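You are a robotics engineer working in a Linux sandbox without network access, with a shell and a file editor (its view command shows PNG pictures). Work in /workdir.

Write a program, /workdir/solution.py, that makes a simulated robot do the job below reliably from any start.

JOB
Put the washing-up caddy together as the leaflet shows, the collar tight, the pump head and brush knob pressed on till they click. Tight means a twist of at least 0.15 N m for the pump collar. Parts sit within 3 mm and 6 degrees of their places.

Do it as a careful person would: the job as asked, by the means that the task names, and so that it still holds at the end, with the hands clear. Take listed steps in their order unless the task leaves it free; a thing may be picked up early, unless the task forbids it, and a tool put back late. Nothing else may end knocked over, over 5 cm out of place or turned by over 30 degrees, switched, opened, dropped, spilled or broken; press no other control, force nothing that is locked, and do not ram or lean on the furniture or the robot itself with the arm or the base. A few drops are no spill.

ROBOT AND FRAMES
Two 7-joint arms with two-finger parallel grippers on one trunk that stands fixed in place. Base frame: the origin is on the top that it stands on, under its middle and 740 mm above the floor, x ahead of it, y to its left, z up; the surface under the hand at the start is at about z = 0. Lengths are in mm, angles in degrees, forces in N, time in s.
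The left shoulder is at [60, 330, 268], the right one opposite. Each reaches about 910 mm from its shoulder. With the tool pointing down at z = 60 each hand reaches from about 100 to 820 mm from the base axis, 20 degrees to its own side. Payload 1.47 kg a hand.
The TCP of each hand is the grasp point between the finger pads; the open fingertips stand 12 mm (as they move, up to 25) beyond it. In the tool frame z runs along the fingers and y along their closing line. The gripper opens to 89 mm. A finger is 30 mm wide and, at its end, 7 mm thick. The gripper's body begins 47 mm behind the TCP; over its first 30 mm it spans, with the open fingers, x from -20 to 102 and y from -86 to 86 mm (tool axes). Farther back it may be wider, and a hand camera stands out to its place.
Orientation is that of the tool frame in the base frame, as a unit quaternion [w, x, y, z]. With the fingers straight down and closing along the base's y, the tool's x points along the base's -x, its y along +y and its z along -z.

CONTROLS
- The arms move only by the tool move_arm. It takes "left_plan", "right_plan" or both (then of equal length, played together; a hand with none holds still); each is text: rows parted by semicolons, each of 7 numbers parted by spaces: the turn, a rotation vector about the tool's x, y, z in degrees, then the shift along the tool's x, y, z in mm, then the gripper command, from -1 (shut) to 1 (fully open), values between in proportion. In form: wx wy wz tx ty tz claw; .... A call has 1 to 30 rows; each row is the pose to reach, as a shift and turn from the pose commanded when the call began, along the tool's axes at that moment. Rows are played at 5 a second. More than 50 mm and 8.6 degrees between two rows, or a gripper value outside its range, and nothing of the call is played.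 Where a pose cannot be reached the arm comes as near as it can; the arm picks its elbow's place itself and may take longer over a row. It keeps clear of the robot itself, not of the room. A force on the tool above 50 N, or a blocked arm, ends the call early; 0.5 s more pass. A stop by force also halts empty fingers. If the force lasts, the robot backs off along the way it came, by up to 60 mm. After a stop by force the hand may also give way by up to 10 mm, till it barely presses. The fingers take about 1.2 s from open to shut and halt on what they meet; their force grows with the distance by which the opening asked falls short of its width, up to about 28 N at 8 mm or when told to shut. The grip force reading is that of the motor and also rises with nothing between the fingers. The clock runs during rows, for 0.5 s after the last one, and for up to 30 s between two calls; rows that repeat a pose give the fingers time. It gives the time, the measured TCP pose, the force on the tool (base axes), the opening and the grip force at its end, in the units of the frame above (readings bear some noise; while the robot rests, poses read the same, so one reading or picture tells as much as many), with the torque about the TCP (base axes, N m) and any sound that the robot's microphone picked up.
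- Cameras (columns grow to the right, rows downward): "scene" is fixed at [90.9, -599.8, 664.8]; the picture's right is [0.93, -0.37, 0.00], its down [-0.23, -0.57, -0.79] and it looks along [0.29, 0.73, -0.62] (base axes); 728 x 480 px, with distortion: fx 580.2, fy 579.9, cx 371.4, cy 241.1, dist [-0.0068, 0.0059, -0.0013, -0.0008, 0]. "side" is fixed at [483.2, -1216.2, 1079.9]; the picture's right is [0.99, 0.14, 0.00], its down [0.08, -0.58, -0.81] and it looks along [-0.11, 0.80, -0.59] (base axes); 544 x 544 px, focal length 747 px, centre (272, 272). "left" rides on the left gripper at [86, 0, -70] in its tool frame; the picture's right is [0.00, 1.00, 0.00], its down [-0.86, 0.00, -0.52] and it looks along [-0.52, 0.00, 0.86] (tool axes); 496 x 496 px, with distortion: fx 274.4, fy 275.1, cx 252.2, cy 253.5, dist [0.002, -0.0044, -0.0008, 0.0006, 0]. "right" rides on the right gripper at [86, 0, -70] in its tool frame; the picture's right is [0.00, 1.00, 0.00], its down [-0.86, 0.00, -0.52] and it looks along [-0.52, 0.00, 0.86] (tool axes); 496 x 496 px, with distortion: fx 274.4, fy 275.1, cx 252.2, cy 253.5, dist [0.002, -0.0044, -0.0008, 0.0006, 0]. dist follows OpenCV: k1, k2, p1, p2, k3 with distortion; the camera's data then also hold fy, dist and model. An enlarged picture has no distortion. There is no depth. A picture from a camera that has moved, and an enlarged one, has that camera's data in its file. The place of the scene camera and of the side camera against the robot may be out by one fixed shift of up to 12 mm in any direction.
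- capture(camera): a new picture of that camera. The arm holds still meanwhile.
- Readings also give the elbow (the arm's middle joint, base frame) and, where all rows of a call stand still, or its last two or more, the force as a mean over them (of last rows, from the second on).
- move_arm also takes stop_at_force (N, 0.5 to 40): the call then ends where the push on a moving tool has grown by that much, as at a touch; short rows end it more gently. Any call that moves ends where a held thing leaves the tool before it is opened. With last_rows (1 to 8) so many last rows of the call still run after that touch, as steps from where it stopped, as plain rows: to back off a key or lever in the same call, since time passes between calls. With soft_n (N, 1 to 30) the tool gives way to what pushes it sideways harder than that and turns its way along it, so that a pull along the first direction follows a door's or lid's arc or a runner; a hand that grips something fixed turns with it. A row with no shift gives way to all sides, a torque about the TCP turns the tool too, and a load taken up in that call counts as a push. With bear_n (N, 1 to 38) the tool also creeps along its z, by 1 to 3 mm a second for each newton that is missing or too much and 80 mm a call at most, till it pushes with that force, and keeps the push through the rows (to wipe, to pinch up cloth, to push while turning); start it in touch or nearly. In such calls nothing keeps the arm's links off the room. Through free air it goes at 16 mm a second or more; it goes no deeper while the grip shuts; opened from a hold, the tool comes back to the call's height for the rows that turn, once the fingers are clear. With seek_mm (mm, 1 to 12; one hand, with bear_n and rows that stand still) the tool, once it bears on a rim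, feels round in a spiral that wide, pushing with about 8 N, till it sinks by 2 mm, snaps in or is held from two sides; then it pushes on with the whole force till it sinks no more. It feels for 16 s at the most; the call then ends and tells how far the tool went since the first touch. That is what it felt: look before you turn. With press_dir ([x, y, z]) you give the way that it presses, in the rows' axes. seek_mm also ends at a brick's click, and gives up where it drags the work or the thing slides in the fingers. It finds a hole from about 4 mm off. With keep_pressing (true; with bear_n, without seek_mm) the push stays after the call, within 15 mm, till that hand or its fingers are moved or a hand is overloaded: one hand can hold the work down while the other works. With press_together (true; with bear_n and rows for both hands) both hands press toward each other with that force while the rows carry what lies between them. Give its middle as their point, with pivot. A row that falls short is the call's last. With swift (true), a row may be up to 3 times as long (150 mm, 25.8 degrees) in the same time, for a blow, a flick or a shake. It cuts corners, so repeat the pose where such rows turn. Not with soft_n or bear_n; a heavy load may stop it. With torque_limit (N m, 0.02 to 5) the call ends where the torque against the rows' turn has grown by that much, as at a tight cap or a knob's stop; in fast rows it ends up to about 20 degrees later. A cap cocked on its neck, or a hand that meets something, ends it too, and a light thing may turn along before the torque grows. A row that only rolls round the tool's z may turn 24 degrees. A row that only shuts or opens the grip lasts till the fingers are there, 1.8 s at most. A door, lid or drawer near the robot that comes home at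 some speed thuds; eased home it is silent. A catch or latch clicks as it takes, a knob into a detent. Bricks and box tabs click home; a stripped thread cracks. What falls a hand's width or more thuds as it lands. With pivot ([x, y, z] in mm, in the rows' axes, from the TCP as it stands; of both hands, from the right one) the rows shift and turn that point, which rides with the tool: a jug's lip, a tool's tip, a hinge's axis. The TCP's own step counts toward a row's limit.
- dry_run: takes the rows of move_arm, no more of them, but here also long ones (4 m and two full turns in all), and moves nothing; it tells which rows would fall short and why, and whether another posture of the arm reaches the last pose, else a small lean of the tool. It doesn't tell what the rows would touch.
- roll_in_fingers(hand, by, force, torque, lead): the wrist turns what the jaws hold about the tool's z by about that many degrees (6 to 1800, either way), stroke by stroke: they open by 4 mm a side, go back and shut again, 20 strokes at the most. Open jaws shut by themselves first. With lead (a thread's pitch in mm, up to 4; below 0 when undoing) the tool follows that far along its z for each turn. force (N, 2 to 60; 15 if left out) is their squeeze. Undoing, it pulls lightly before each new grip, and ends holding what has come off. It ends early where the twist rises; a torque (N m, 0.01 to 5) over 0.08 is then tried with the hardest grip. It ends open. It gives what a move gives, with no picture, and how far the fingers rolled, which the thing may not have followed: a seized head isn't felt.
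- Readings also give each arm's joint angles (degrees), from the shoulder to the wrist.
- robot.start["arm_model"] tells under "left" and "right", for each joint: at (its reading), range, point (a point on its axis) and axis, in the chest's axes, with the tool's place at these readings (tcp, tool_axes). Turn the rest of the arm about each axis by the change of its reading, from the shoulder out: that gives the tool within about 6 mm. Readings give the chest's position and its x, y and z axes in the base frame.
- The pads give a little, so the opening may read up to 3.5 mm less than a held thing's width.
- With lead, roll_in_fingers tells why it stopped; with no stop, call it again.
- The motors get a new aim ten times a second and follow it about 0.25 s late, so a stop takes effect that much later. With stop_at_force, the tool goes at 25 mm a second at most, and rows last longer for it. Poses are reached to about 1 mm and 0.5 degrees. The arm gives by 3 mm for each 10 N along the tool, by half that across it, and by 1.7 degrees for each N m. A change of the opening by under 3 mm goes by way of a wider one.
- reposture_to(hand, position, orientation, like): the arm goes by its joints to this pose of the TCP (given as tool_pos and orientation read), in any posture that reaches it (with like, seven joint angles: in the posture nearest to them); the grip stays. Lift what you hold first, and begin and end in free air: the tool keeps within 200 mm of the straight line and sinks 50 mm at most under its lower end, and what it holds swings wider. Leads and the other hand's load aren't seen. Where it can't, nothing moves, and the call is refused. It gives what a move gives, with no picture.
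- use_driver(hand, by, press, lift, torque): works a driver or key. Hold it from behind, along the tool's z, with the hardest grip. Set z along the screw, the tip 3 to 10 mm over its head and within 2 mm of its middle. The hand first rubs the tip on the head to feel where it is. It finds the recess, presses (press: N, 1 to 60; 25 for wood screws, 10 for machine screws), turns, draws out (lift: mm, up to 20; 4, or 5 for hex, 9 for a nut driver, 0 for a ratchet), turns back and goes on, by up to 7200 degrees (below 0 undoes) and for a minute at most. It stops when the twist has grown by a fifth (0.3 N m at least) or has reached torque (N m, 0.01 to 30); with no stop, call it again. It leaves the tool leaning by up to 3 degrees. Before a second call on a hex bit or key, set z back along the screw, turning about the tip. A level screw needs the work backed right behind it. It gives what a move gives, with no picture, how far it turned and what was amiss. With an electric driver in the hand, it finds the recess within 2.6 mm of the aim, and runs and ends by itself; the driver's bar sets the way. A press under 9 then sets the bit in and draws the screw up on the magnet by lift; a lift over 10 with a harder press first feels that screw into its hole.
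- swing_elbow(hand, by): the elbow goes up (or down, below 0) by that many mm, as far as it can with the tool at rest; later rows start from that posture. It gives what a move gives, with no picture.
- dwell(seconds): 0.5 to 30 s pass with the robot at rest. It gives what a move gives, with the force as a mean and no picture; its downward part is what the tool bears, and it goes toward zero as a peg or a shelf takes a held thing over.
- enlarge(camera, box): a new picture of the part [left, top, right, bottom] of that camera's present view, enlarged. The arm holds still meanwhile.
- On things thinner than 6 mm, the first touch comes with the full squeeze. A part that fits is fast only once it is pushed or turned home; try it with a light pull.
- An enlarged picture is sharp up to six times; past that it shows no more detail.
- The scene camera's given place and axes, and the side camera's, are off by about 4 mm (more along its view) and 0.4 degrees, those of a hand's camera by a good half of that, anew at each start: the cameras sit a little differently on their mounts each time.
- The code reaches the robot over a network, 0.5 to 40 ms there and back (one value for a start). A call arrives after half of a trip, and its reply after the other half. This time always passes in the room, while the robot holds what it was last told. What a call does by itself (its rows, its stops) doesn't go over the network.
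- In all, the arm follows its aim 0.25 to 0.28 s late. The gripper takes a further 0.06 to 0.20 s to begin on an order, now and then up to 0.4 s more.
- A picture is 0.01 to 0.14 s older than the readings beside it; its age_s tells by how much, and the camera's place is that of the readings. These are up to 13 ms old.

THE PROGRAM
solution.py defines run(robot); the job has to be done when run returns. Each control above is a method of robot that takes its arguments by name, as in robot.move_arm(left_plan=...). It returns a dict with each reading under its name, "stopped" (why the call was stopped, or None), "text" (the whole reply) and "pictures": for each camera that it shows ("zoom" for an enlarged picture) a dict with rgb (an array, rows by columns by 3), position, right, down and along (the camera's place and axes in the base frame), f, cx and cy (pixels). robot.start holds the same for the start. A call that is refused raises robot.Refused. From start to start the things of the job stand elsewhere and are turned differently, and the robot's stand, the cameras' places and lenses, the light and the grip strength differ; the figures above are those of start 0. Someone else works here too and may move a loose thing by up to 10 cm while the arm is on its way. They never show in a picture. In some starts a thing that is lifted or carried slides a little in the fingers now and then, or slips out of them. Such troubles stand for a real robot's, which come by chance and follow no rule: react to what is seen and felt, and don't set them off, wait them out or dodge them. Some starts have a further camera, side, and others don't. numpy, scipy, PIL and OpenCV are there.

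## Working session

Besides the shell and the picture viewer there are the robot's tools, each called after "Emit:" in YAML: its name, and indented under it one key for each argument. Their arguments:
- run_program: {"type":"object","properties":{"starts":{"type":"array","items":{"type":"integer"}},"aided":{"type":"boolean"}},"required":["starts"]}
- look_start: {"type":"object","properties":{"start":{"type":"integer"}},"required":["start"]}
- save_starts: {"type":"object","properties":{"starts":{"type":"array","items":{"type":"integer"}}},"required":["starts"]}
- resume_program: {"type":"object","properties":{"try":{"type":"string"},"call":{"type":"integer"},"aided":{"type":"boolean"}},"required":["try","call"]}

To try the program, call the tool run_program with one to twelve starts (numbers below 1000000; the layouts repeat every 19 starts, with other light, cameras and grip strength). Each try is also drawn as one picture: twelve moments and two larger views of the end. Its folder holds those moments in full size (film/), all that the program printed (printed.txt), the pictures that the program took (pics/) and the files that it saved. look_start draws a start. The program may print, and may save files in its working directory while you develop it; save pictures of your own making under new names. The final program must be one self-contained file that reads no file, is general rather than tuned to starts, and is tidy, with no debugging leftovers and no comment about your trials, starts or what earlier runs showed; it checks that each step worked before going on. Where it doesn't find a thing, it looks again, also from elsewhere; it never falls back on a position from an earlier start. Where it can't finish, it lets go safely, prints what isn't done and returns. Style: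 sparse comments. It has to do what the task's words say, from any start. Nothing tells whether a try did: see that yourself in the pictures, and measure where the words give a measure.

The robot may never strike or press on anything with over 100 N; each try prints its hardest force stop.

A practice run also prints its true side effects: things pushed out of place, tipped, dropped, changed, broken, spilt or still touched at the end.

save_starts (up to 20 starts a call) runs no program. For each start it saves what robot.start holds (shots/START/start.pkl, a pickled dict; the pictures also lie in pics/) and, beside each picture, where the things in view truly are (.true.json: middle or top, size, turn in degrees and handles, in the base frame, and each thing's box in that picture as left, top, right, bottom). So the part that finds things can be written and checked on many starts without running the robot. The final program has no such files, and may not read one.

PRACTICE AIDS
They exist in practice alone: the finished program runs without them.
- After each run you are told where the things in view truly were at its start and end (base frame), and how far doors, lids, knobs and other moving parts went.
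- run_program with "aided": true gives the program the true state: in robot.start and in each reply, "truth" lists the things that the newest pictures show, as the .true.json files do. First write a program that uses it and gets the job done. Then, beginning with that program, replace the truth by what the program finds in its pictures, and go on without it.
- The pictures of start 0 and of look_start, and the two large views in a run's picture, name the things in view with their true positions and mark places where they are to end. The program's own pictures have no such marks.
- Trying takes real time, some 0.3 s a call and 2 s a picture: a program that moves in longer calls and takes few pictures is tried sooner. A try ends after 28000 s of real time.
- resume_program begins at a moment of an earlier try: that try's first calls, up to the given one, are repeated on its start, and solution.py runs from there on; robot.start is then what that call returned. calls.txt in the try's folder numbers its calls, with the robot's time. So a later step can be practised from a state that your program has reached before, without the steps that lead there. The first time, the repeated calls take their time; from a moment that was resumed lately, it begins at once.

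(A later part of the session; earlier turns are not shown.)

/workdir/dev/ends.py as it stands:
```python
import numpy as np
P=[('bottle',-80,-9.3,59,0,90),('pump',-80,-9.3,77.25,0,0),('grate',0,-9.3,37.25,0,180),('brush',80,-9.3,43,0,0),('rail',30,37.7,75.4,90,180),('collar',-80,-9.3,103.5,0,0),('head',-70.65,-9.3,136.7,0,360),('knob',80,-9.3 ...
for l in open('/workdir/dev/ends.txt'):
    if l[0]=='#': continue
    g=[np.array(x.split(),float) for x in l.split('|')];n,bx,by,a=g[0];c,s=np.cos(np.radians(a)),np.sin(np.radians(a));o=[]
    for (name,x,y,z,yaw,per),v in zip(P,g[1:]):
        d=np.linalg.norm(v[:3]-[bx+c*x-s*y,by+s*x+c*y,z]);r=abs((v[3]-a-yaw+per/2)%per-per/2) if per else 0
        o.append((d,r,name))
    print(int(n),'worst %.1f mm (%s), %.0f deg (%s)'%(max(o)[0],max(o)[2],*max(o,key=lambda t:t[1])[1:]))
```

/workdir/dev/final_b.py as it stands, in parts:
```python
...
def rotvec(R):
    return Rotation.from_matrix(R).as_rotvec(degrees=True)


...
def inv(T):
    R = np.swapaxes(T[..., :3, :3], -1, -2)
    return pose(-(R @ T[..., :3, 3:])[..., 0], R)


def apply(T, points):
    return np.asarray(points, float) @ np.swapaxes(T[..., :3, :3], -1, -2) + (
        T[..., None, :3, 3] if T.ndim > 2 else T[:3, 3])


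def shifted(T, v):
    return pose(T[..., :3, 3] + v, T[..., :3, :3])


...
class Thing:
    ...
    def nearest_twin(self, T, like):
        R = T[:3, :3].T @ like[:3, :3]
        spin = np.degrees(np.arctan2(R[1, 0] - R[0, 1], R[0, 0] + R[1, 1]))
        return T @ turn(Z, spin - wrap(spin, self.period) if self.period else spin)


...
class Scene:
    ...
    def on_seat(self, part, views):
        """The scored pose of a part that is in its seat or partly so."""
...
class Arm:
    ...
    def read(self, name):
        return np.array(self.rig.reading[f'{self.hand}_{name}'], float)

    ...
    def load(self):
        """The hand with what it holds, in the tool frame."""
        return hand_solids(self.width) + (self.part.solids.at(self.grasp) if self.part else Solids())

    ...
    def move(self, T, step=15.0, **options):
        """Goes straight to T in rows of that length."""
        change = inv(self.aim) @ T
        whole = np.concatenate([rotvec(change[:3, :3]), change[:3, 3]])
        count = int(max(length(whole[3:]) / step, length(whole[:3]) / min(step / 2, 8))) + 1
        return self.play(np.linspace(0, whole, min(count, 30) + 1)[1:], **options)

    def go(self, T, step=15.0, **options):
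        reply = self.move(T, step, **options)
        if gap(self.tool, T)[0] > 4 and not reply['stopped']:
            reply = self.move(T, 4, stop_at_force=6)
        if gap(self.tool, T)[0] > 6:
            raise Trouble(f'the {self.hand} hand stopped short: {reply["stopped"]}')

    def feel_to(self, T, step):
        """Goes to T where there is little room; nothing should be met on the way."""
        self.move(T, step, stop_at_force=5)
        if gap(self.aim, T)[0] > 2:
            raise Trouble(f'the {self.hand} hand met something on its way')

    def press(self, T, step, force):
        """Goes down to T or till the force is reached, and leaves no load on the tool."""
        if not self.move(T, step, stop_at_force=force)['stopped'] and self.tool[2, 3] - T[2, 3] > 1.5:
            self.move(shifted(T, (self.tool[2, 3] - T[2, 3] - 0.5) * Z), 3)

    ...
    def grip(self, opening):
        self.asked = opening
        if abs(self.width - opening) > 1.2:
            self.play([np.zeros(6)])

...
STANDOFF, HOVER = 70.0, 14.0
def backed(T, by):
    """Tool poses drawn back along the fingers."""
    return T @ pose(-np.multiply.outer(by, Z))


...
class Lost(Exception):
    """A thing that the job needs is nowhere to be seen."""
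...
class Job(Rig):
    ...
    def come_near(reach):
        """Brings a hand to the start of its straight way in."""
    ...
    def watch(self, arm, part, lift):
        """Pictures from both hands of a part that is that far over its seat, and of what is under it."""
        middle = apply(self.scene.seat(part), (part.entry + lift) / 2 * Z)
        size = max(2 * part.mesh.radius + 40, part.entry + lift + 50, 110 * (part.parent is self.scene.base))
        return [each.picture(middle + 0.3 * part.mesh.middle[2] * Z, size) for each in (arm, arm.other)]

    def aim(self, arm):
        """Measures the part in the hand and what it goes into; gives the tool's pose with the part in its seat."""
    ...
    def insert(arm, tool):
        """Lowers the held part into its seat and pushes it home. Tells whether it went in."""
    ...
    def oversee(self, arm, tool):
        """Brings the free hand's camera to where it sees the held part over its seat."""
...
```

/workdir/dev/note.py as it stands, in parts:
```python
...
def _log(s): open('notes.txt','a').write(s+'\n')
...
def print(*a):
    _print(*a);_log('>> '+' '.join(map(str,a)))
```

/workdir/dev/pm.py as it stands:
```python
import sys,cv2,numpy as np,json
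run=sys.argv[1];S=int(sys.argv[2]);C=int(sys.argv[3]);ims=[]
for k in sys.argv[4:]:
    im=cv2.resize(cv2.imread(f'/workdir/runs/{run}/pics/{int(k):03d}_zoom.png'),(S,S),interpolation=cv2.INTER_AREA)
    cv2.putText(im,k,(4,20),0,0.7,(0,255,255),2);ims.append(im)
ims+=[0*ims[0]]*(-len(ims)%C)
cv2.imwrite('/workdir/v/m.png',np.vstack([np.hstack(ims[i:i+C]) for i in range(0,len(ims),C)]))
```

```bash
cd /workdir && cat >> dev/ends.txt <<'E'
123 275 -31 -131 | 320 36 59 140 | 320 36 77 -83 | 268 -25 37 50 | 216 -86 43 -45 | 284 -79 76 139 | 320 36 103 172 | 314 29 136 -131 | 216 -86 73 -102
124 232 126 177 | 313 131 59 87 | 313 130 77 -89 | 233 135 37 177 | 154 140 43 -116 | 201 90 76 87 | 313 131 103 175 | 303 131 137 176 | 154 140 73 -100
125 236 -63 -18 | 157 -48 59 73 | 157 -48 77 -83 | 234 -72 37 162 | 310 -97 43 -88 | 276 -36 76 -107 | 157 -48 103 157 | 166 -51 136 -17 | 310 -97 73 -87
127 393 40 -117 | 421 115 59 -118 | 421 115 77 -108 | 385 44 37 -117 | 349 -27 43 -49 | 415 -5 76 -27 | 421 115 103 16 | 417 107 136 -117 | 349 -27 73 -92
128 337 73 -87 | 325 153 59 93 | 325 153 77 -96 | 329 73 37 -87 | 333 -8 43 -134 | 379 45 76 3 | 325 153 103 168 | 325 143 136 -86 | 333 -8 73 -90
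129 234 3 18 | 161 -30 59 -162 | 160 -30 77 -104 | 237 -5 37 -162 | 314 20 43 -81 | 251 50 76 -72 | 161 -30 103 81 | 169 -27 136 17 | 314 20 73 -101
E
python dev/ends.py | tail -12; python dev/pm.py 045_start117 400 3 071 079 083 085 089 092; cmp solution.py dev/final_b.py && cmp solution.py runs/046_start123/solution.py && echo same
```

```text
117 worst 1.6 mm (rail), 1 deg (bottle)
118 worst 1.7 mm (head), 0 deg (bottle)
119 worst 2.0 mm (rail), 0 deg (bottle)
120 worst 1.5 mm (head), 1 deg (head)
121 worst 1.4 mm (rail), 2 deg (head)
122 worst 2.3 mm (rail), 0 deg (bottle)
123 worst 1.0 mm (knob), 1 deg (bottle)
124 worst 1.6 mm (knob), 1 deg (head)
125 worst 1.2 mm (head), 1 deg (bottle)
127 worst 2.4 mm (rail), 1 deg (bottle)
128 worst 2.8 mm (rail), 1 deg (head)
129 worst 2.0 mm (rail), 1 deg (head)
same
dev/note.py also writes trace.txt and s<calls>.pkl states; ./build.sh runs/X/sK.pkl + resume_program(call=K) resumes; dev/st.py: state(), noted(); 'python dev/st.py 018 15 16' draws notes to v/n.png
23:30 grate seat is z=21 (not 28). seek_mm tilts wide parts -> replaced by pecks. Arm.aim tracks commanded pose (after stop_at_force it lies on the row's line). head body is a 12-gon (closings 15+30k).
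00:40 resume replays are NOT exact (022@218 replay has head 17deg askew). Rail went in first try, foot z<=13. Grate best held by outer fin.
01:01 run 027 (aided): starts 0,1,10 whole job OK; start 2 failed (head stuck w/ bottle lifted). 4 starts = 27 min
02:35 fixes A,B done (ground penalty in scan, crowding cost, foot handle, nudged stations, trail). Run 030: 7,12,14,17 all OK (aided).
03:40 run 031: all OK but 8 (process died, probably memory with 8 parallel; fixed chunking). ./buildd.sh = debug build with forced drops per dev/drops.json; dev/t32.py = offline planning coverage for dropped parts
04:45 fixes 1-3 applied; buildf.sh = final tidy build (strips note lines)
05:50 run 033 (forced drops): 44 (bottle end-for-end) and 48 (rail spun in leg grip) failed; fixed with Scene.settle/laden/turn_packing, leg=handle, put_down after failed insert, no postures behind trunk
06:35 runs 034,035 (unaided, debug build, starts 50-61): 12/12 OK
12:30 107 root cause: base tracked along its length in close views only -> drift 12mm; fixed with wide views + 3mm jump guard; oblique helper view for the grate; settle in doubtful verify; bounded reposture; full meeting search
```

View /workdir/v/m.png

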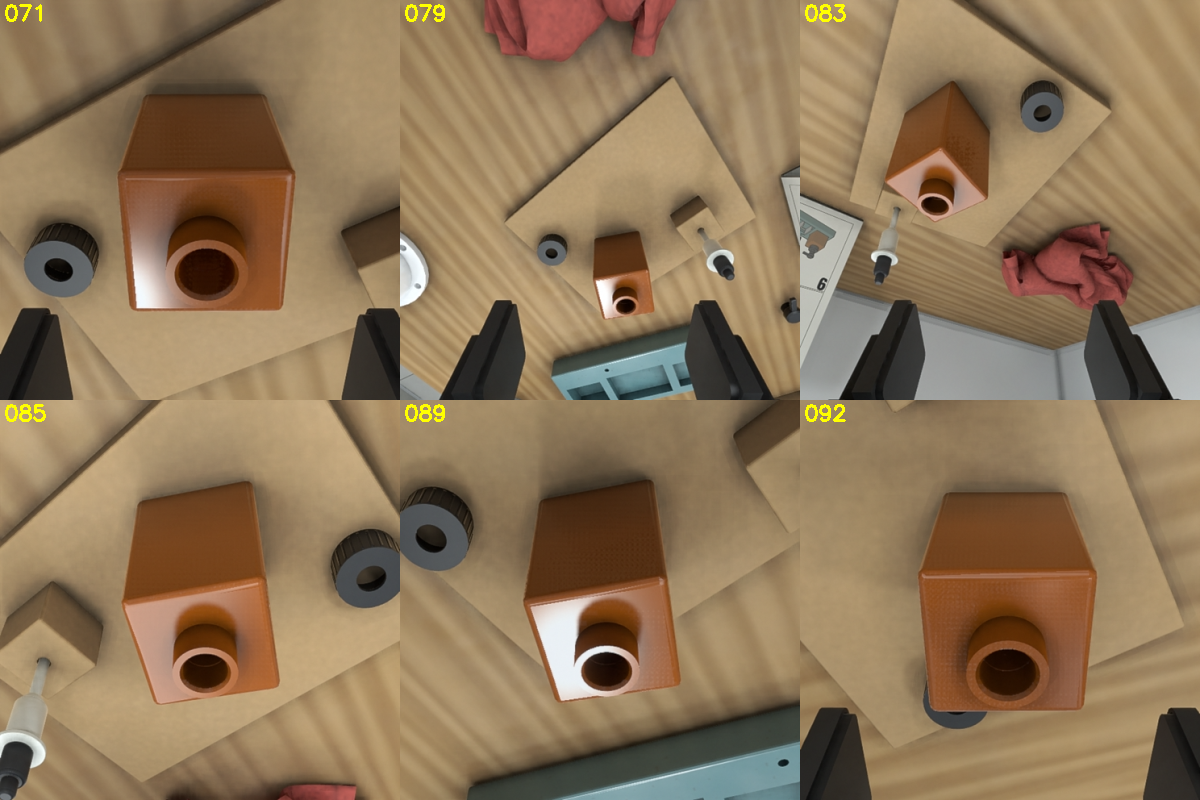

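```bash
cd /workdir && cat > dev/t65.py <<'E'
import numpy as np
P=[('bottle',-80,-9.3,59,0,90),('pump',-80,-9.3,77.25,0,0),('grate',0,-9.3,37.25,0,180),('brush',80,-9.3,43,0,0),('rail',30,37.7,75.4,90,180),('collar',-80,-9.3,103.5,0,0),('head',-70.65,-9.3,136.7,0,360),('knob',80,-9.3,72.5,0,0)]
np.set_printoptions(precision=1,suppress=True,linewidth=200);A=[]
for l in open('/workdir/dev/ends.txt'):
    if l[0]=='#': continue
    g=[np.array(x.split(),float) for x in l.split('|')];n,bx,by,a=g[0];c,s=np.cos(np.radians(a)),np.sin(np.radians(a));o=[]
    for (name,x,y,z,yaw,per),v in zip(P,g[1:]):
        d=v[:2]-[bx,by];o.append([c*d[0]+s*d[1]-x,-s*d[0]+c*d[1]-y,v[2]-z])
    o=np.array(o);print(int(n),'rail',o[4],'others mean',np.delete(o,4,0).mean(0))
    if n!=107: A.append(o)
A=np.array(A);print(A.mean(0));print(A.std(0))
E
python dev/t65.py; grep -h "rail" runs/044_start*/notes.txt | grep "verify\|lowered\|pick\|in hand"; ls runs/046_start128 runs/046_start128/film; ls runs/046_start128/pics | tail -30
```

```text
100 rail [0.1 0.4 0.6] others mean [-0.1  0.2 -0.2]
101 rail [0.7 0.2 0.6] others mean [ 0.4 -0.1 -0. ]
102 rail [ 0.  -1.   0.6] others mean [ 0.2  0.4 -0. ]
103 rail [0.  0.9 0.6] others mean [ 0.3  0.2 -0.2]
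104 rail [ 0.2 -0.8  0.6] others mean [ 0.  -0.1 -0.2]
105 rail [-0.8 -2.1  0.6] others mean [-0.2  0.4 -0. ]
106 rail [0.6 0.6 0.6] others mean [ 0.3 -0.3 -0.2]
107 rail [0.4 2.6 0.6] others mean [-0.7  0.6  1.1]
108 rail [0.1 0.1 0.6] others mean [ 0.3  0.6 -0.2]
109 rail [-1.  -1.2  0.6] others mean [ 0.2  1.  -0. ]
110 rail [ 0.1 -0.2  0.6] others mean [-0.4 -0.4 -0.2]
111 rail [-0.4 -1.8  0.6] others mean [-0.4 -0.6 -0.2]
117 rail [0.2 1.5 0.6] others mean [-0.   0.1 -0.2]
118 rail [ 0.7 -0.6  0.6] others mean [ 0.4 -0.6 -0.2]
119 rail [-0.1 -1.9  0.6] others mean [ 0.3  0.3 -0. ]
120 rail [-0.3  0.3  0.6] others mean [ 0.3  0.5 -0. ]
121 rail [0.5 1.2 0.6] others mean [-0.   0.4 -0. ]
122 rail [1.  2.  0.6] others mean [ 0.4 -0.4 -0.2]
123 rail [0.3 0.6 0.6] others mean [ 0.  -0.1 -0.2]
124 rail [-0.9 -0.1  0.6] others mean [-0.7  0.1 -0. ]
125 rail [-0.3  0.3  0.6] others mean [ 0.5 -0.5 -0.2]
127 rail [0.1 2.3 0.6] others mean [ 0.1  0.3 -0.2]
128 rail [0.2 2.8 0.6] others mean [-0.1  1.3 -0.2]
129 rail [0.7 1.7 0.6] others mean [ 0.4  0.7 -0.2]
[[ 0.1  0.1  0. ]
 [ 0.   0.2 -0.2]
 [ 0.   0.3 -0.2]
 [ 0.   0.1  0. ]
 [ 0.1  0.2  0.6]
 [ 0.1  0.1 -0.5]
 [ 0.3  0.1 -0.4]
 [ 0.   0.1  0.5]]
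[[0.5 0.7 0. ]
 [0.5 0.7 0. ]
 [0.6 0.5 0. ]
 [0.6 0.8 0. ]
 [0.5 1.3 0. ]
 [0.5 0.7 0. ]
 [0.5 0.7 0.5]
 [0.6 0.8 0. ]]
#74 c459 1383s pick rail 0.00 [ 443.2 -231.1  214.4] z[   0    0 -100] x-90 right w6 tilt0 c8
#77 c478 1415s in hand rail 0.62 d[-1.1  0.9  0. ] r[ 0.3  0.1 -0.3]
#78 c480 1423s lowered rail 0.42 d[0.1 0.4 0.4] r[ 0.2  0.2 -0.3] 
#79 c484 1432s verify rail 0.67 d[-0.2 -1.1  0.3] r[-3.6 -0.3 -0.1]
#64 c285 1144s pick rail 0.00 [ 362.5 -234.8  214.4] z[   0    0 -100] x89 right w6 tilt0 c13
#67 c305 1184s in hand rail 0.70 d[ 0.5 -0.6 -0.9] r[-0.   0.  -0.4]
#68 c307 1194s lowered rail -0.39 d[-0.1  0.4 -0.4] r[-0.2  0.  -0.1] 
#69 c311 1204s verify rail 0.69 d[ 0.2  0.  -0.2] r[ 0.1 -0.1  0.1]
#64 c263 1024s pick rail 0.00 [ 447.2 -179.9  214.4] z[   0    0 -100] x86 right w6 tilt0 c16
#67 c285 1073s in hand rail 0.67 d[0.5 1.2 0.9] r[ 0.5 -0.3 -0.1]
#68 c287 1081s lowered rail 0.66 d[ 0.2 -0.2  0.7] r[ 0.3  0.  -0.2] 
#69 c291 1091s verify rail 0.67 d[-0.7 -0.2  0.3] r[-1.5  1.9 -0. ]
#63 c261 1000s pick rail 0.00 [ 379.6 -209.7  214.4] z[   0    0 -100] x94 right w6 tilt0 c17
#66 c287 1053s in hand rail 0.66 d[-0.8 -0.2 -0.4] r[-0.2 -0.1 -0.1]
#67 c289 1060s lowered rail 0.42 d[ 0.3 -0.1  0.4] r[-0.1 -0.1 -0.1] 
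#68 c293 1072s verify rail 0.66 d[ 0.1  0.1 -0. ] r[ 1.4  0.2 -0. ]
#63 c262 1078s pick rail 0.00 [ 408.3 -259.6  214.4] z[   0    0 -100] x-88 right w6 tilt0 c12
#66 c285 1125s in hand rail 0.70 d[ 1.  -1.5  0.1] r[-0.2 -0.3  0.3]
#67 c287 1132s lowered rail -0.08 d[ 0.3  0.5 -0.1] r[-0.   0.1  0.2] 
#68 c291 1139s verify rail 0.70 d[ 0.   0.1 -0.2] r[-0.1  0.1 -0.1]
#89 c481 2263s pick rail 0.00 [ 371.7 -314.8  214.4] z[   0    0 -100] x92 right w6 tilt0 c8
#92 c500 2298s in hand rail 0.67 d[-0.  -0.1 -1.2] r[-0.2  0.3  0.1]
#93 c502 2308s lowered rail -0.25 d[ 0.4 -0.3 -0.2] r[ 0.1 -0.1  0. ] 
#94 c506 2320s verify rail 0.68 d[ 1.2 -0.1 -0. ] r[ 0.1 -0.2 -0.1]
runs/046_start128:
calls.txt
film
film.png
pics
printed.txt
solution.py

runs/046_start128/film:
00_0s.png
01_20s.png
02_42s.png
03_59s.png
04_115s.png
05_140s.png
06_179s.png
07_212s.png
08_330s.png
09_390s.png
10_483s.png
11_556s.png
276_zoom.json
276_zoom.png
277_zoom.json
277_zoom.png
282_zoom.json
282_zoom.png
283_zoom.json
283_zoom.png
291_zoom.json
291_zoom.png
302_zoom.json
302_zoom.png
303_zoom.json
303_zoom.png
304_zoom.json
304_zoom.png
305_zoom.json
305_zoom.png
310_zoom.json
310_zoom.png
311_zoom.json
311_zoom.png
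315_zoom.json
315_zoom.png
319_zoom.json
319_zoom.png
322_zoom.json
322_zoom.png
325_zoom.json
325_zoom.png
```

```bash
cd /workdir && for r in runs/03[0-9]_* runs/04[0-4]_*; do [ -f $r/notes.txt ] && echo "$(basename $r) $(grep -h 'in hand rail\|lowered rail\|verify rail' $r/notes.txt | tail -3 | sed 's/^#[0-9]* c[0-9]* [0-9]*s//; s/ rail//' | tr '\n' '|')"; done; cat dev/note.py; cat build.sh until.sh
```

```text
030_start12  in hand 0.67 d[0.  0.7 0.9] r[ 0.5 -0.2 -0.2]| lowered 1.28 d[1.  0.1 1.3] r[-0.2  0.1 -0.2] | verify 0.69 d[0.7 0.5 0.5] r[-1.1  1.  -0.4]|
030_start14  in hand 0.62 d[ 4.8 -1.4  0.2] r[ 0.1 -2.  -0. ]| lowered 2.58 d[0.3 0.2 2.6] r[-0.1 -0.  -0.1] | verify 0.72 d[-0.   0.4 -0.1] r[ 0.1  0.1 -0.1]|
030_start17  in hand 0.62 d[-2.  -0.1  0.7] r[0.6 0.3 0.3]| lowered 0.65 d[-0.4 -0.3  0.6] r[ 0.  -0.2  0.1] | verify 0.65 d[0.1 0.7 0.2] r[ 0.4 -0.1 -0.1]|
030_start7  in hand 0.65 d[ 0.8  2.2 -0.4] r[0.1 0.1 0.3]| lowered 0.45 d[ 0.1 -0.1  0.5] r[ 0.1  0.2 -0.1] | verify 0.69 d[0.  0.2 0.2] r[ 0.  -0.2 -0.3]|
031_start11  in hand 0.71 d[ 0.5  1.7 -0.2] r[ 0.8  0.1 -0.4]| lowered 0.21 d[1.  0.5 0.2] r[-0.  -0.  -0.2] | verify 0.71 d[ 0.4 -0.1 -0.3] r[-1.1  0.4  0. ]|
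031_start13  in hand 0.66 d[-0.4 -0.1  0. ] r[ 0.1  0.  -0.2]| lowered 0.24 d[ 0.2 -0.2  0.2] r[-0.1  0.  -0.3] | verify 0.72 d[0.1 0.3 0.1] r[ 0.8  1.5 -0. ]|
031_start15  in hand 0.64 d[-0.9  1.3 -2.8] r[ 1.   0.2 -0.2]| lowered -1.97 d[ 0.3  0.2 -2. ] r[0.1 0.1 0. ] | verify 0.68 d[-0.1  0.5 -0.9] r[ 0.3  0.1 -0.1]|
031_start3  in hand 0.69 d[-0.8  0.1 -1.4] r[-0.1  0.1 -0.4]| lowered 0.33 d[-0.4  0.9  0.3] r[-0.   0.   0.1] | verify 0.67 d[-0.3  1.   0.4] r[ 0.4 -0.1  0.2]|
031_start31  in hand 0.64 d[0.8 1.1 1.1] r[ 0.4 -0.3 -0.5]| lowered 0.02 d[0.3 0.2 0. ] r[-0.3  0.1 -0.1] | verify 0.66 d[0.8 1.2 0.5] r[ 0.4 -0.4  0.2]|
031_start4  lowered 21.86 d[-0.1  0.  21.9] r[ 0.1 -0.1  0.2] | lowered 1.06 d[0.1 0.3 1.1] r[ 0.2 -0.1 -0. ] | verify 0.69 d[ 0.2  1.  -0.2] r[ 0.6 -0.1  0.2]|
031_start8 
031_start9  in hand 0.63 d[-0.3  0.8  0.7] r[0.4 0.4 0.2]| lowered 0.58 d[-0.4  0.5  0.6] r[-0.1  0.1 -0.1] | verify 0.65 d[ 0.7 -0.2  0.3] r[-0.  -0.2 -0.1]|
032_start38  in hand 0.66 d[1.1 2.1 0.5] r[ 0.4 -0.5  0.3]| lowered 0.42 d[-0.2  0.4  0.4] r[ 0.  -0.   0.1] | verify 0.75 d[-1.  -0.7  0.1] r[-1.1  1.2 -0. ]|
032_start39  lowered 21.89 d[ 0.8  0.3 21.9] r[ 0.   0.1 -0.2] | lowered 1.79 d[ 0.6 -0.1  1.8] r[0. 0. 0.] | verify 0.69 d[0.1 0.  0. ] r[ 0.2  0.1 -0. ]|
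032_start40 
032_start41  in hand 0.64 d[-0.5  0.9  0.3] r[ 0.6  0.1 -0.1]| lowered 0.47 d[0.1 0.5 0.5] r[ 0.   0.2 -0.2] | verify 0.73 d[-0.2  0.1  0.2] r[-1.7  0.2 -0. ]|
032_start42  in hand 0.68 d[-0.1  0.5  0.4] r[ 0.4  0.2 -0.2]| lowered 1.15 d[0.8 0.5 1.2] r[-0.1 -0.2 -0.2] | verify 0.71 d[-0.1 -0.   0. ] r[-2.   0.1 -0.2]|
032_start43  in hand 0.66 d[-0.1 -0.1 -0.3] r[-0.3  0.1 -0. ]| lowered -0.01 d[-0.1  0.3 -0. ] r[ 0.1 -0.  -0.3] | verify 0.71 d[-0.7  0.4  0.4] r[-1.2  1.7 -0.2]|
033_start44 
033_start45  in hand 0.59 d[-6.6  2.4  1. ] r[ 0.4  2.6 -0.5]| lowered 19.76 d[ 0.6 -0.3 19.8] r[ 0.  -0.1  0.2] | verify 0.67 d[ 0.9 -1.1  1.2] r[0.2 0.7 0.1]|
033_start46  in hand 0.64 d[-0.6 -2.   0.5] r[-0.7 -0.   0.3]| lowered 0.23 d[-0.1 -0.6  0.2] r[-0.3 -0.1  0.1] | verify 0.67 d[ 0.3 -0.  -0.2] r[-1.4 -0.   0. ]|
033_start47  lowered 20.59 d[ 0.1  0.3 20.6] r[-0.1 -0.1  0.3] | lowered 0.09 d[-0.1 -0.5  0.1] r[ 0.  -0.1  0.2] | verify 0.71 d[-0.1 -0.2  0.2] r[ 1.6  1.7 -0.6]|
033_start48  in hand 0.20 d[-12.7  51.4  18.5] r[39.8 12.4 -1.7]| in hand 0.35 d[-1.6  1.  -0.9] r[-1.9  2.   0.8]| in hand 0.23 d[-13.9  53.   20.7] r[41.4 12.4 -1. ]|
033_start49  in hand 0.65 d[ 0.1 -1.3  0.4] r[-0.6 -0.2  0.1]| lowered 0.38 d[-0.1  0.2  0.4] r[-0.2  0.1  0.1] | verify 0.69 d[-0.   0.1  0.3] r[-0.2  0.1 -0. ]|
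034_start50  in hand 0.66 d[-0.4  0.9  0.7] r[ 0.3 -0.3 -0.2]| lowered 1.21 d[0.7 0.4 1.2] r[-0.1  0.1 -0.1] | verify 0.68 d[ 0.  0. -0.] r[-1.5  1.3  0. ]|
034_start51  in hand 0.68 d[ 0.7  0.8 -0.1] r[ 0.   0.  -0.2]| lowered 0.17 d[-0.2 -0.9  0.2] r[-0.   0.1  0.1] | verify 0.68 d[ 0.8 -0.9  0. ] r[-0.1 -0.3  0.3]|
034_start52  in hand 0.66 d[-0.1  2.2  0.2] r[0.2 0.4 0. ]| lowered 0.30 d[0.3 0.  0.3] r[ 0.2  0.2 -0.1] | verify 0.70 d[0.3 0.4 0. ] r[ 0.1  0.1 -0.2]|
034_start53  in hand 0.70 d[2.8 0.4 0.1] r[-0.1 -0.1  0. ]| lowered -0.07 d[-0.1  0.4 -0.1] r[ 0.1 -0.  -0.2] | verify 0.67 d[ 0.4 -0.  -0.1] r[-1.1 -0.5 -0.2]|
034_start54  in hand 0.70 d[-1.8  1.3  0.6] r[ 0.6  0.3 -0.5]| lowered 1.06 d[0.1 0.6 1.1] r[ 0.2  0.  -0.2] | verify 0.68 d[0.1 1.2 0.2] r[-0.7 -0.2 -0.1]|
034_start55  in hand 0.60 d[ 0.7 -0.2  0.1] r[-0.  -0.1  0.3]| lowered 0.56 d[-0.3  0.   0.6] r[ 0.1 -0.1  0.2] | verify 0.64 d[-0.   0.6  0.5] r[ 1.4 -0.1 -0.4]|
035_start56  in hand 0.69 d[ 0.2 -1.9 -0.9] r[-0.6  0.  -0.5]| lowered -0.44 d[-0.4 -0.4 -0.4] r[-0.1  0.   0. ] | verify 0.70 d[ 0.4 -0.  -0.2] r[ 0.1 -0.2  0.3]|
035_start57  in hand 0.69 d[-0.8 -0.5  0.4] r[ 0.1  0.3 -0.3]| lowered 1.24 d[0.1 1.  1.2] r[-0.1 -0.1 -0.2] | verify 0.67 d[ 0.  -0.1  1. ] r[-1.4  1.6 -0.1]|
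035_start58  lowered 22.17 d[-1.  -0.2 22.2] r[ 0.1  0.3 -0.2] | lowered 0.27 d[0.3 0.5 0.3] r[-0.3  0.   0.1] | verify 0.70 d[ 0.  -1.2 -0.1] r[-0.4  0.   0.3]|
035_start59  in hand 0.67 d[-0.4 -2.5  0.2] r[-0.2  0.1 -0.3]| lowered 0.71 d[ 0.3 -0.1  0.7] r[ 0.2 -0.1  0.1] | verify 0.68 d[-0.3  0.1  0.1] r[-0.1  0.1  0.2]|
035_start60  in hand 0.70 d[0.1 0.1 1.2] r[ 0.1  0.1 -0.2]| lowered 1.47 d[ 0.2 -0.3  1.5] r[ 0.3  0.2 -0.2] | verify 0.68 d[0.6 1.2 0.2] r[ 0.4 -0.1  0.1]|
035_start61  in hand 0.68 d[-2.   0.2  1. ] r[ 0.2  0.2 -0.1]| lowered 1.17 d[ 0.1 -0.2  1.2] r[-0.  -0.1 -0.1] | verify 0.72 d[-0.1 -0.8 -0. ] r[-2.8  0.3 -0. ]|
036_start62 
036_start63  in hand 0.36 d[17.1 -5.5 -0. ] r[ -0.9  -0.3 -15.6]|
036_start64  in hand 0.62 d[ 3.5 -0.8 -0.1] r[-0.7 -1.6  3.1]| lowered 0.18 d[0.3 0.6 0.2] r[ 0.1 -0.1  0.1] | verify 0.66 d[0.2 0.6 0. ] r[0.5 1.2 0.2]|
036_start65  in hand 0.69 d[-0.6 -0.5 -3.1] r[-0.4  0.1 -0.5]| lowered -2.73 d[ 0.   0.6 -2.7] r[-0.1 -0.  -0.1] | verify 0.65 d[-0.1  0.9  0.4] r[ 1.5 -0.1  0. ]|
036_start66  in hand 0.66 d[ 0.7 -1.6  0.5] r[-0.2 -0.3 -0. ]| lowered 0.75 d[ 0.8 -0.3  0.8] r[ 0.1 -0.   0.1] | verify 0.69 d[0.6 0.4 0.5] r[-0.  -0.1 -0. ]|
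036_start67 
037_start62 
038_start67 
039_start63  in hand 0.61 d[-0.3 -2.4 -0.5] r[-0.4 -0.5 -0. ]| lowered 0.65 d[ 0.1 -0.2  0.6] r[ 0.1  0.1 -0.1] | verify 0.68 d[ 0.  -0.5 -0.2] r[ 0.  -0.1  0.1]|
042_start107 
042_start126 
043_start107 
044_start112  in hand 0.62 d[-1.1  0.9  0. ] r[ 0.3  0.1 -0.3]| lowered 0.42 d[0.1 0.4 0.4] r[ 0.2  0.2 -0.3] | verify 0.67 d[-0.2 -1.1  0.3] r[-3.6 -0.3 -0.1]|
044_start113  in hand 0.70 d[ 0.5 -0.6 -0.9] r[-0.   0.  -0.4]| lowered -0.39 d[-0.1  0.4 -0.4] r[-0.2  0.  -0.1] | verify 0.69 d[ 0.2  0.  -0.2] r[ 0.1 -0.1  0.1]|
044_start114  in hand 0.67 d[0.5 1.2 0.9] r[ 0.5 -0.3 -0.1]| lowered 0.66 d[ 0.2 -0.2  0.7] r[ 0.3  0.  -0.2] | verify 0.67 d[-0.7 -0.2  0.3] r[-1.5  1.9 -0. ]|
044_start115  in hand 0.66 d[-0.8 -0.2 -0.4] r[-0.2 -0.1 -0.1]| lowered 0.42 d[ 0.3 -0.1  0.4] r[-0.1 -0.1 -0.1] | verify 0.66 d[ 0.1  0.1 -0. ] r[ 1.4  0.2 -0. ]|
044_start116  in hand 0.70 d[ 1.  -1.5  0.1] r[-0.2 -0.3  0.3]| lowered -0.08 d[ 0.3  0.5 -0.1] r[-0.   0.1  0.2] | verify 0.70 d[ 0.   0.1 -0.2] r[-0.1  0.1 -0.1]|
044_start145  in hand 0.67 d[-0.  -0.1 -1.2] r[-0.2  0.3  0.1]| lowered -0.25 d[ 0.4 -0.3 -0.2] r[ 0.1 -0.1  0. ] | verify 0.68 d[ 1.2 -0.1 -0. ] r[ 0.1 -0.2 -0.1]|


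import pickle,time,base64,zlib
np.set_printoptions(precision=1,suppress=True,linewidth=170)
_N=[0];_T0=time.time();_JOB=[None];_STATE=None
def _log(s): open('notes.txt','a').write(s+'\n')
def note(tag,thing=None,score=None,T=None,views=None,was=None,reach=None,text=None):
    job=_JOB[0]
    if not isinstance(thing,Thing): _log(f'# c{job.calls} {tag} {thing} {score} {T}');return
    s=f'#{_N[0]} c{job.calls} {time.time()-_T0:.0f}s {tag} {thing.name} {score:.2f}'
    if T is not None:
        if was is not None:
            if views: T=thing.nearest_twin(T,was)
            s+=f' d{T[:3,3]-was[:3,3]} r{rotvec(T[:3,:3]@was[:3,:3].T)}'
        else: s+=f' {T[:3,3]} z{np.round(T[:3,2]*100).astype(int)} x{heading(T[:3,0]):.0f}'
    if reach: s+=f' {reach.arm.hand} w{reach.grasp.width} tilt{angle(reach.grasp.tool[:3,2],-Z):.0f} c{reach.cost:.0f}'
    if text: s+=' '+text[:80]
    if tag in('lowered','felt','pushed'): s+=' '+' '.join(l[:60] for l in job.reading['text'].split('\n') if 'heard' in l)
    if tag=='calibrated': s+=str([np.r_[a.mount[:3,3],10*rotvec(a.mount[:3,:3])] for a in job.arms])
    _log(s)
    if views:
        pickle.dump(dict(tag=tag,name=thing.name,T=T,was=was,score=score,others={o.name:o.pose for o in job.scene.others(thing)},views=[dict(rgb=v.rgb,f=v.f,centre=v.centre,given=v.given,mount=v.arm.mount,offset=v.arm.offset,colour=v.arm.table_colour,frames=v.blinds.frames,sizes=v.blinds.sizes,hand=v.arm.hand) for v in views]),open(f'n{_N[0]}.pkl','wb'))
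    _N[0]+=1
_PLAIN=(type(None),bool,int,float,str,np.ndarray,np.floating,np.bool_)
def _plain(o): return {k:v for k,v in vars(o).items() if isinstance(v,_PLAIN) or (isinstance(v,list) and all(isinstance(x,_PLAIN) for x in v) and k not in('rests','holds'))}
def _dump(job):
    S=job.scene;start=dict(job.start0);start['pictures']={h:{**start['pictures'][h],'rgb':np.zeros((len(start['pictures'][h]['rgb']),1))} for h in HANDS}
    return dict(start=start,reading={k:v for k,v in job.reading.items() if k!='pictures'},job={k:v for k,v in _plain(job).items()},
        things={t.name:{k:v for k,v in _plain(t).items() if k in('pose','sure','fitted','fast','clicked','tries')} for t in (*S.fixtures,*S.parts)},cloths=(S.cloths.frames,S.cloths.sizes),
        arms=[(_plain(a),a.part and a.part.name) for a in job.arms])
def _load(job,st):
    S=job.scene;T={t.name:t for t in (*S.fixtures,*S.parts)}
    for n,d in st['things'].items(): vars(T[n]).update(d)
    S.cloths=Solids(*st['cloths']);vars(job).update(st['job']);job.reading=st['reading']
    for a,(d,p) in zip(job.arms,st['arms']): a.aim=a.tool;vars(a).update(d);a.part=T.get(p)
_init,_call,_advance,_stock,_recover=Rig.__init__,Rig.call,Job.advance,Rig.take_stock,Job.recover
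def _i(self,robot):
    self.calls=0;_JOB[0]=self
    if _STATE:
        class R: start=_STATE['start']
        _init(self,R);self.robot=robot
    else: _init(self,robot)
    self.start0=self.reading
def _c(self,control,**k):
    r=_call(self,control,**k);self.calls+=1
    extra=[l[:150] for l in r['text'].split('\n') if 'heard' in l or 'reach' in l]
    if [e for e in extra if 'snap' not in e] or (r['stopped'] and 'stop_at_force' not in k): _log(f'   c{self.calls} {control} {str(r["stopped"])[:100]} {extra}')
    open('trace.txt','a').write(f'c{self.calls} {control} '+' '.join(f'{a}={np.round(b,0) if isinstance(b,list) else b}' for a,b in k.items() if 'plan' not in a and a not in('orientation','position'))+''.join(f' | {h[0]} {r[h+"_tool_pos"]} w{r[h+"_width"]} F{r[h+"_force"]}' for h in HANDS if h+'_tool_pos' in r and (k.get('hand')==h or h+'_plan' in k))+(f' STOP {r["stopped"][:60]}' if r['stopped'] else '')+'\n')
    return r
def _a(self): pickle.dump(_dump(self),open(f's{self.calls}.pkl','wb'));return _advance(self)
def _r(self): pickle.dump(_dump(self),open(f's{self.calls}.pkl','wb'));return _recover(self)
def _s(self):
    if _STATE and not self.calibrated: _load(self,_STATE);self.calibrated=True
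    else: _stock(self)
Rig.__init__,Rig.call,Job.advance,Rig.take_stock,Job.recover=_i,_c,_a,_s,_r
_print=print
def print(*a):
    _print(*a);_log('>> '+' '.join(map(str,a)))
#!/bin/sh
# build.sh [state.pkl]: debug build, optionally resuming from a saved state
cd /workdir && cat src/*.py dev/note.py > solution.py
[ -n "$1" ] && python -c "
import base64,zlib,sys
print('_STATE=pickle.loads(zlib.decompress(base64.b64decode(%r)))'%base64.b64encode(zlib.compress(open('$1','rb').read())).decode())" >> solution.py
python -c "import ast;ast.parse(open('solution.py').read())"
#!/bin/sh
# until.sh state.pkl "part name": debug build that resumes from a state and stops after that part
cd /workdir && ./build.sh "$1" && cat >> solution.py <<F
_fit=Job.fit
Job.fit=lambda self,part: _fit(self,part) and part.name!='$2'
F
```

```bash
cd /workdir && cat dev/truths.py; python - <<'E'
import json,glob
f=glob.glob('/workdir/shots/0/pics/*scene*.true.json')[0]
d=json.load(open(f))
print([t for t in (d if isinstance(d,list) else d.get('things',d)) if 'cloth rail' in json.dumps(t)])
E
for s in 112 114 115; do tail -12 runs/044_start$s/notes.txt; ls runs/044_start$s/s*.pkl | tr '\n' ' '; done; sed -n 284,292p runs/044_start114/trace.txt; sed -n 478,484p runs/044_start112/trace.txt
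```

```text
import json,glob
def truth(n):
    d={}
    for f in sorted(glob.glob(f'/workdir/shots/{n}/pics/*.true.json')):
        for t in json.load(open(f))['things']: d[t['name']]=t
    return d
if __name__=='__main__':
  for n in range(19):
    d=truth(n);s=f'{n:2d} '
    for k,a in (('caddy base','B'),('square soap bottle','bo'),('soap pump','pu'),('pump collar','co'),('pump head','he'),('pump packing','PP'),('rail packing','RP'),('leaflet','L')):
        t=d.get(k)
        s+=f"{a}({t['centre'][0]:.0f},{t['centre'][1]:.0f},{t['centre'][2]:.0f} y{t['yaw']:.0f}"+(f" T{t['tilt']}" if t['tilt'] else '')+') ' if t else a+'? '
    print(s)
[{'name': 'cloth rail', 'centre': [448.0, -180.0, 67.0], 'size': [6.0, 138.0, 126.0], 'yaw': -4.0, 'tilt': 0, 'foot_top_z': [4.0, 130.0], 'box': [479, 292, 540, 414]}]
#71 c453 1369s in hand knob 0.52 d[0.1 0.3 0.6] r[ 0.5 -0.2  0. ]
#72 c455 1376s lowered knob 0.29 d[-0.   0.1  0.3] r[-0.  -0.2 -0.1] heard: snap
#73 c459 1383s verify knob 0.56 d[0.2 0.1 0.1] r[ 0.2 -0.2 -0. ]
#74 c459 1383s pick rail 0.00 [ 443.2 -231.1  214.4] z[   0    0 -100] x-90 right w6 tilt0 c8
#75 c466 1395s take rail 0.62 [ 443.4 -231.6    4. ] z[  0   0 100] x0
#76 c478 1415s parent base 0.73 d[ 0.1 -0.1  0. ] r[0. 0. 0.]
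#77 c478 1415s in hand rail 0.62 d[-1.1  0.9  0. ] r[ 0.3  0.1 -0.3]
#78 c480 1423s lowered rail 0.42 d[0.1 0.4 0.4] r[ 0.2  0.2 -0.3] 
#79 c484 1432s verify rail 0.67 d[-0.2 -1.1  0.3] r[-3.6 -0.3 -0.1]
#80 c490 1446s verify pump head 0.65 d[ 0.2 -0.1 -0. ] r[-0.5  0.1 -0.4]
#81 c494 1454s verify knob 0.51 d[ 0.1 -0.1  0. ] r[-0.2 -0.6  0. ]
>> The caddy is put together.
runs/044_start112/s269.pkl runs/044_start112/s276.pkl runs/044_start112/s292.pkl runs/044_start112/s302.pkl runs/044_start112/s315.pkl runs/044_start112/s324.pkl runs/044_start112/s336.pkl runs/044_start112/s356.pkl runs/044_start112/s363.pkl runs/044_start112/s381.pkl runs/044_start112/s393.pkl runs/044_start112/s407.pkl runs/044_start112/s416.pkl runs/044_start112/s433.pkl runs/044_start112/s445.pkl runs/044_start112/s459.pkl runs/044_start112/s470.pkl runs/044_start112/s484.pkl runs/044_start112/s490.pkl runs/044_start112/s494.pkl #61 c257 1010s in hand knob 0.52 d[0.4 0.7 0.5] r[ 0.6 -0.  -0. ]
#62 c259 1016s lowered knob 0.66 d[0.2 0.5 0.7] r[-0.   0.1 -0. ] heard: snap
#63 c263 1023s verify knob 0.58 d[ 0.4 -0.3  0.2] r[-0.  -0.4 -0. ]
#64 c263 1024s pick rail 0.00 [ 447.2 -179.9  214.4] z[   0    0 -100] x86 right w6 tilt0 c16
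#65 c272 1049s take rail 0.67 [ 448.1 -180.     4. ] z[  0   0 100] x176
#66 c285 1072s parent base 0.75 d[0.1 0.  0. ] r[ 0. -0. -0.]
#67 c285 1073s in hand rail 0.67 d[0.5 1.2 0.9] r[ 0.5 -0.3 -0.1]
#68 c287 1081s lowered rail 0.66 d[ 0.2 -0.2  0.7] r[ 0.3  0.  -0.2] 
#69 c291 1091s verify rail 0.67 d[-0.7 -0.2  0.3] r[-1.5  1.9 -0. ]
#70 c298 1106s verify pump head 0.68 d[0.2 0.5 0.2] r[ 1.4  0.9 -0.7]
#71 c302 1114s verify knob 0.51 d[ 0.3 -0.2  0.4] r[1.2 1.4 0. ]
>> The caddy is put together.
runs/044_start114/s102.pkl runs/044_start114/s108.pkl runs/044_start114/s118.pkl runs/044_start114/s124.pkl runs/044_start114/s140.pkl runs/044_start114/s160.pkl runs/044_start114/s168.pkl runs/044_start114/s181.pkl runs/044_start114/s189.pkl runs/044_start114/s204.pkl runs/044_start114/s214.pkl runs/044_start114/s235.pkl runs/044_start114/s247.pkl runs/044_start114/s263.pkl runs/044_start114/s276.pkl runs/044_start114/s291.pkl runs/044_start114/s298.pkl runs/044_start114/s302.pkl runs/044_start114/s53.pkl runs/044_start114/s60.pkl runs/044_start114/s77.pkl runs/044_start114/s88.pkl #60 c255 986s in hand knob 0.58 d[-0.9  0.4 -0.5] r[ 0.2 -0.2  0. ]
#61 c257 992s lowered knob 0.10 d[-0.4  0.1  0.1] r[-0.1 -0.2  0. ] heard: snap
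#62 c261 999s verify knob 0.63 d[-0.4  0.  -0.1] r[-0.  -0.3  0. ]
#63 c261 1000s pick rail 0.00 [ 379.6 -209.7  214.4] z[   0    0 -100] x94 right w6 tilt0 c17
#64 c269 1014s take rail 0.63 [ 380.3 -208.     4. ] z[  0   0 100] x4
#65 c287 1053s parent base 0.75 d[ 0.3 -0.  -0. ] r[ 0. -0. -0.]
#66 c287 1053s in hand rail 0.66 d[-0.8 -0.2 -0.4] r[-0.2 -0.1 -0.1]
#67 c289 1060s lowered rail 0.42 d[ 0.3 -0.1  0.4] r[-0.1 -0.1 -0.1] 
#68 c293 1072s verify rail 0.66 d[ 0.1  0.1 -0. ] r[ 1.4  0.2 -0. ]
#69 c303 1102s verify pump head 0.64 d[-0.4 -0.1 -0.4] r[-0.8  1.6 -1.3]
#70 c307 1112s verify knob 0.54 d[-0.3 -0.4 -0.5] r[-0.8 -0.2  0. ]
>> The caddy is put together.
runs/044_start115/s108.pkl runs/044_start115/s118.pkl runs/044_start115/s132.pkl runs/044_start115/s148.pkl runs/044_start115/s156.pkl runs/044_start115/s171.pkl runs/044_start115/s181.pkl runs/044_start115/s196.pkl runs/044_start115/s204.pkl runs/044_start115/s227.pkl runs/044_start115/s239.pkl runs/044_start115/s261.pkl runs/044_start115/s273.pkl runs/044_start115/s293.pkl runs/044_start115/s303.pkl runs/044_start115/s307.pkl runs/044_start115/s53.pkl runs/044_start115/s63.pkl runs/044_start115/s72.pkl runs/044_start115/s86.pkl runs/044_start115/s94.pkl c284 enlarge camera=left box=[ 37   0 378 341]
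c285 enlarge camera=right box=[148  84 433 368]
c286 move_arm stop_at_force=5 | r [164.1, 67.7, 178.8] w5.8 F[-0.6, -0.5, -0.9]
c287 move_arm stop_at_force=4 | r [163.7, 67.9, 152.7] w5.8 F[0.8, -0.9, 0.0] STOP stopped in row 16 (right hand): the force on the tool change
c288 move_arm  | r [163.8, 67.8, 152.6] w16.1 F[-0.7, -0.6, 0.4]
c289 move_arm  | r [164.4, 67.9, 222.1] w16.1 F[-0.6, 0.7, 0.5]
c290 enlarge camera=right box=[133  73 373 312]
c291 enlarge camera=left box=[132  75 376 319]
c292 reposture_to hand=right like=[ 55. -12.  19. 126.   4.  66. -59.] | r [165.4, 67.9, 247.8] w16.1 F[0.3, 0.1, -0.7]
c478 enlarge camera=right box=[148  84 433 369]
c479 move_arm stop_at_force=5 | r [268.0, 11.7, 180.4] w6.3 F[0.3, 0.1, -1.7]
c480 move_arm stop_at_force=4 | r [268.1, 12.5, 153.3] w6.3 F[-0.3, -0.2, 1.0] STOP stopped in row 16 (right hand): the force on the tool change
c481 move_arm  | r [268.1, 12.5, 153.3] w15.8 F[0.2, 0.2, 0.8]
c482 move_arm  | r [267.6, 12.2, 223.3] w15.8 F[0.5, 0.2, -0.5]
c483 enlarge camera=right box=[133  75 371 313]
c484 enlarge camera=left box=[130  78 372 320]
```

```bash
cd /workdir && cat > dev/lean.py <<'E'

def _measure(self,arm,part,tag):
    views=self.watch(arm,part,0);seat=self.scene.seat(part)
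    score,T=self.scene.on_seat(part,views);T=part.nearest_twin(T,seat);off=inv(seat)@T
    _log(f'{tag:22s} sc {score:.2f} foot {off[:3,3]} mid {apply(off,part.mesh.middle)-part.mesh.middle} top {apply(off,122.7*Z)-122.7*Z} lean {rotvec(off[:3,:3])[1]:.1f} F{arm.read("force")} hand {apply(inv(seat),arm.tool[:3,3])}')
    return T
def _place(self,arm,reach):
    part,tool=arm.part,reach.grasp.tool
    self.come_near(reach)
    arm.feel_to(shifted(tool,(part.entry+HOVER)*Z),6);self.oversee(arm,tool);tool=self.aim(arm)
    assert self.insert(arm,tool)
    seat=part.nearest_twin(self.scene.seat(part),arm.tool@arm.grasp);G=inv(arm.grasp);arm.part=None
    for k in range(12):
        _measure(self,arm,part,f'{k} v{k%4} gripped')
        arm.grip(reach.opening)
        _measure(self,arm,part,'   opened')
        arm.go(backed(arm.aim,STANDOFF),8)
        T=part.nearest_twin(_measure(self,arm,part,'   withdrawn'),seat)
        if k==11: break
        at=shifted(tool,apply(T,122.7*Z)-apply(seat,122.7*Z))
        arm.go(backed(at,32),12);arm.feel_to(at,4);arm.grip(0)
        v=(k+1)%4
        if v==1: arm.move(shifted(tool,(at[2,3]-tool[2,3])*Z),1)
        else:
            arm.move(shifted(tool,4*Z),1)
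            if v==2: arm.move(shifted(tool,(at[2,3]-tool[2,3]+1)*Z),1)
            else: arm.press(shifted(tool,-4*Z),2,4)
            if v==3: arm.grip(5.5)
    raise Lost('done')
Job.place=_place
Job.finish=lambda self:None
E
./build.sh runs/044_start114/s263.pkl && cat dev/lean.py >> solution.py
```

```text
(no output)
```

Emit:
resume_program:
  try: "044_start114"
  call: 263

```text
start 114: the program ran to its end; ended at 765 s after 172 calls; force stops 0; side effects: none; picture: runs/047_start114/film.png
truly, at the start (base frame, mm): caddy base middle [212.0, 70.0, 18.0], turned 131.0 degrees; square soap bottle middle [464.0, 155.0, 48.0], turned 136.0 degrees; soap pump middle [410.0, 280.0, 74.0], turned -90.0 degrees; sponge grate middle [308.0, -220.0, 40.0], turned -84.0 degrees; brush head middle [386.0, -136.0, 44.0], turned -94.0 degrees; cloth rail middle [448.0, -180.0, 67.0], turned -4.0 degrees; pump collar middle [401.0, 416.0, 16.0], turned 165.0 degrees; pump head middle [285.0, 442.0, 12.0], turned -94.0 degrees; brush knob middle [390.0, -234.0, 43.0], turned 160.0 degrees; pump packing middle [355.0, 320.0, 24.0], turned -90.0 degrees; rail packing middle [369.0, -175.0, 12.0], turned -94.0 degrees; leaflet middle [615.0, 80.0, 133.0], turned -90.0 degrees; red baby t-shirt middle [423.0, 567.0, 20.0], its own corners (two of the hem, then the upper outer ends) [[379.0, 588.0, 1.0], [411.0, 584.0, 2.0], [361.0, 597.0, 3.0], [453.0, 513.0, 1.0]], the middle of its top edge [430.0, 636.0, 2.0], 28% lying open; yellow baby t-shirt middle [423.0, -379.0, 23.0], its own corners (two of the hem, then the upper outer ends) [[479.0, -428.0, 35.0], [327.0, -430.0, 2.0], [409.0, -284.0, 1.0], [498.0, -411.0, 27.0]], the middle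 of its top edge [490.0, -425.0, 2.0], 25% lying open
truly, at the end (base frame, mm): caddy base middle [212.0, 70.0, 18.0], turned 131.0 degrees; square soap bottle middle [272.0, 16.0, 59.0], turned 131.0 degrees; soap pump middle [272.0, 16.0, 77.0], turned -138.0 degrees; sponge grate middle [220.0, 76.0, 37.0], turned -49.0 degrees; brush head middle [167.0, 136.0, 43.0], turned -67.0 degrees; cloth rail middle [165.0, 69.0, 76.0], turned 41.0 degrees; pump collar middle [272.0, 16.0, 103.0], turned -156.0 degrees; pump head middle [266.0, 24.0, 137.0], turned 130.0 degrees; brush knob middle [167.0, 136.0, 73.0], turned 157.0 degrees; pump packing middle [355.0, 320.0, 24.0], turned -90.0 degrees; rail packing middle [368.0, -175.0, 12.0], turned -94.0 degrees; leaflet middle [615.0, 80.0, 133.0], turned -90.0 degrees
Stopping: Lost('done')
Not done: rail
```

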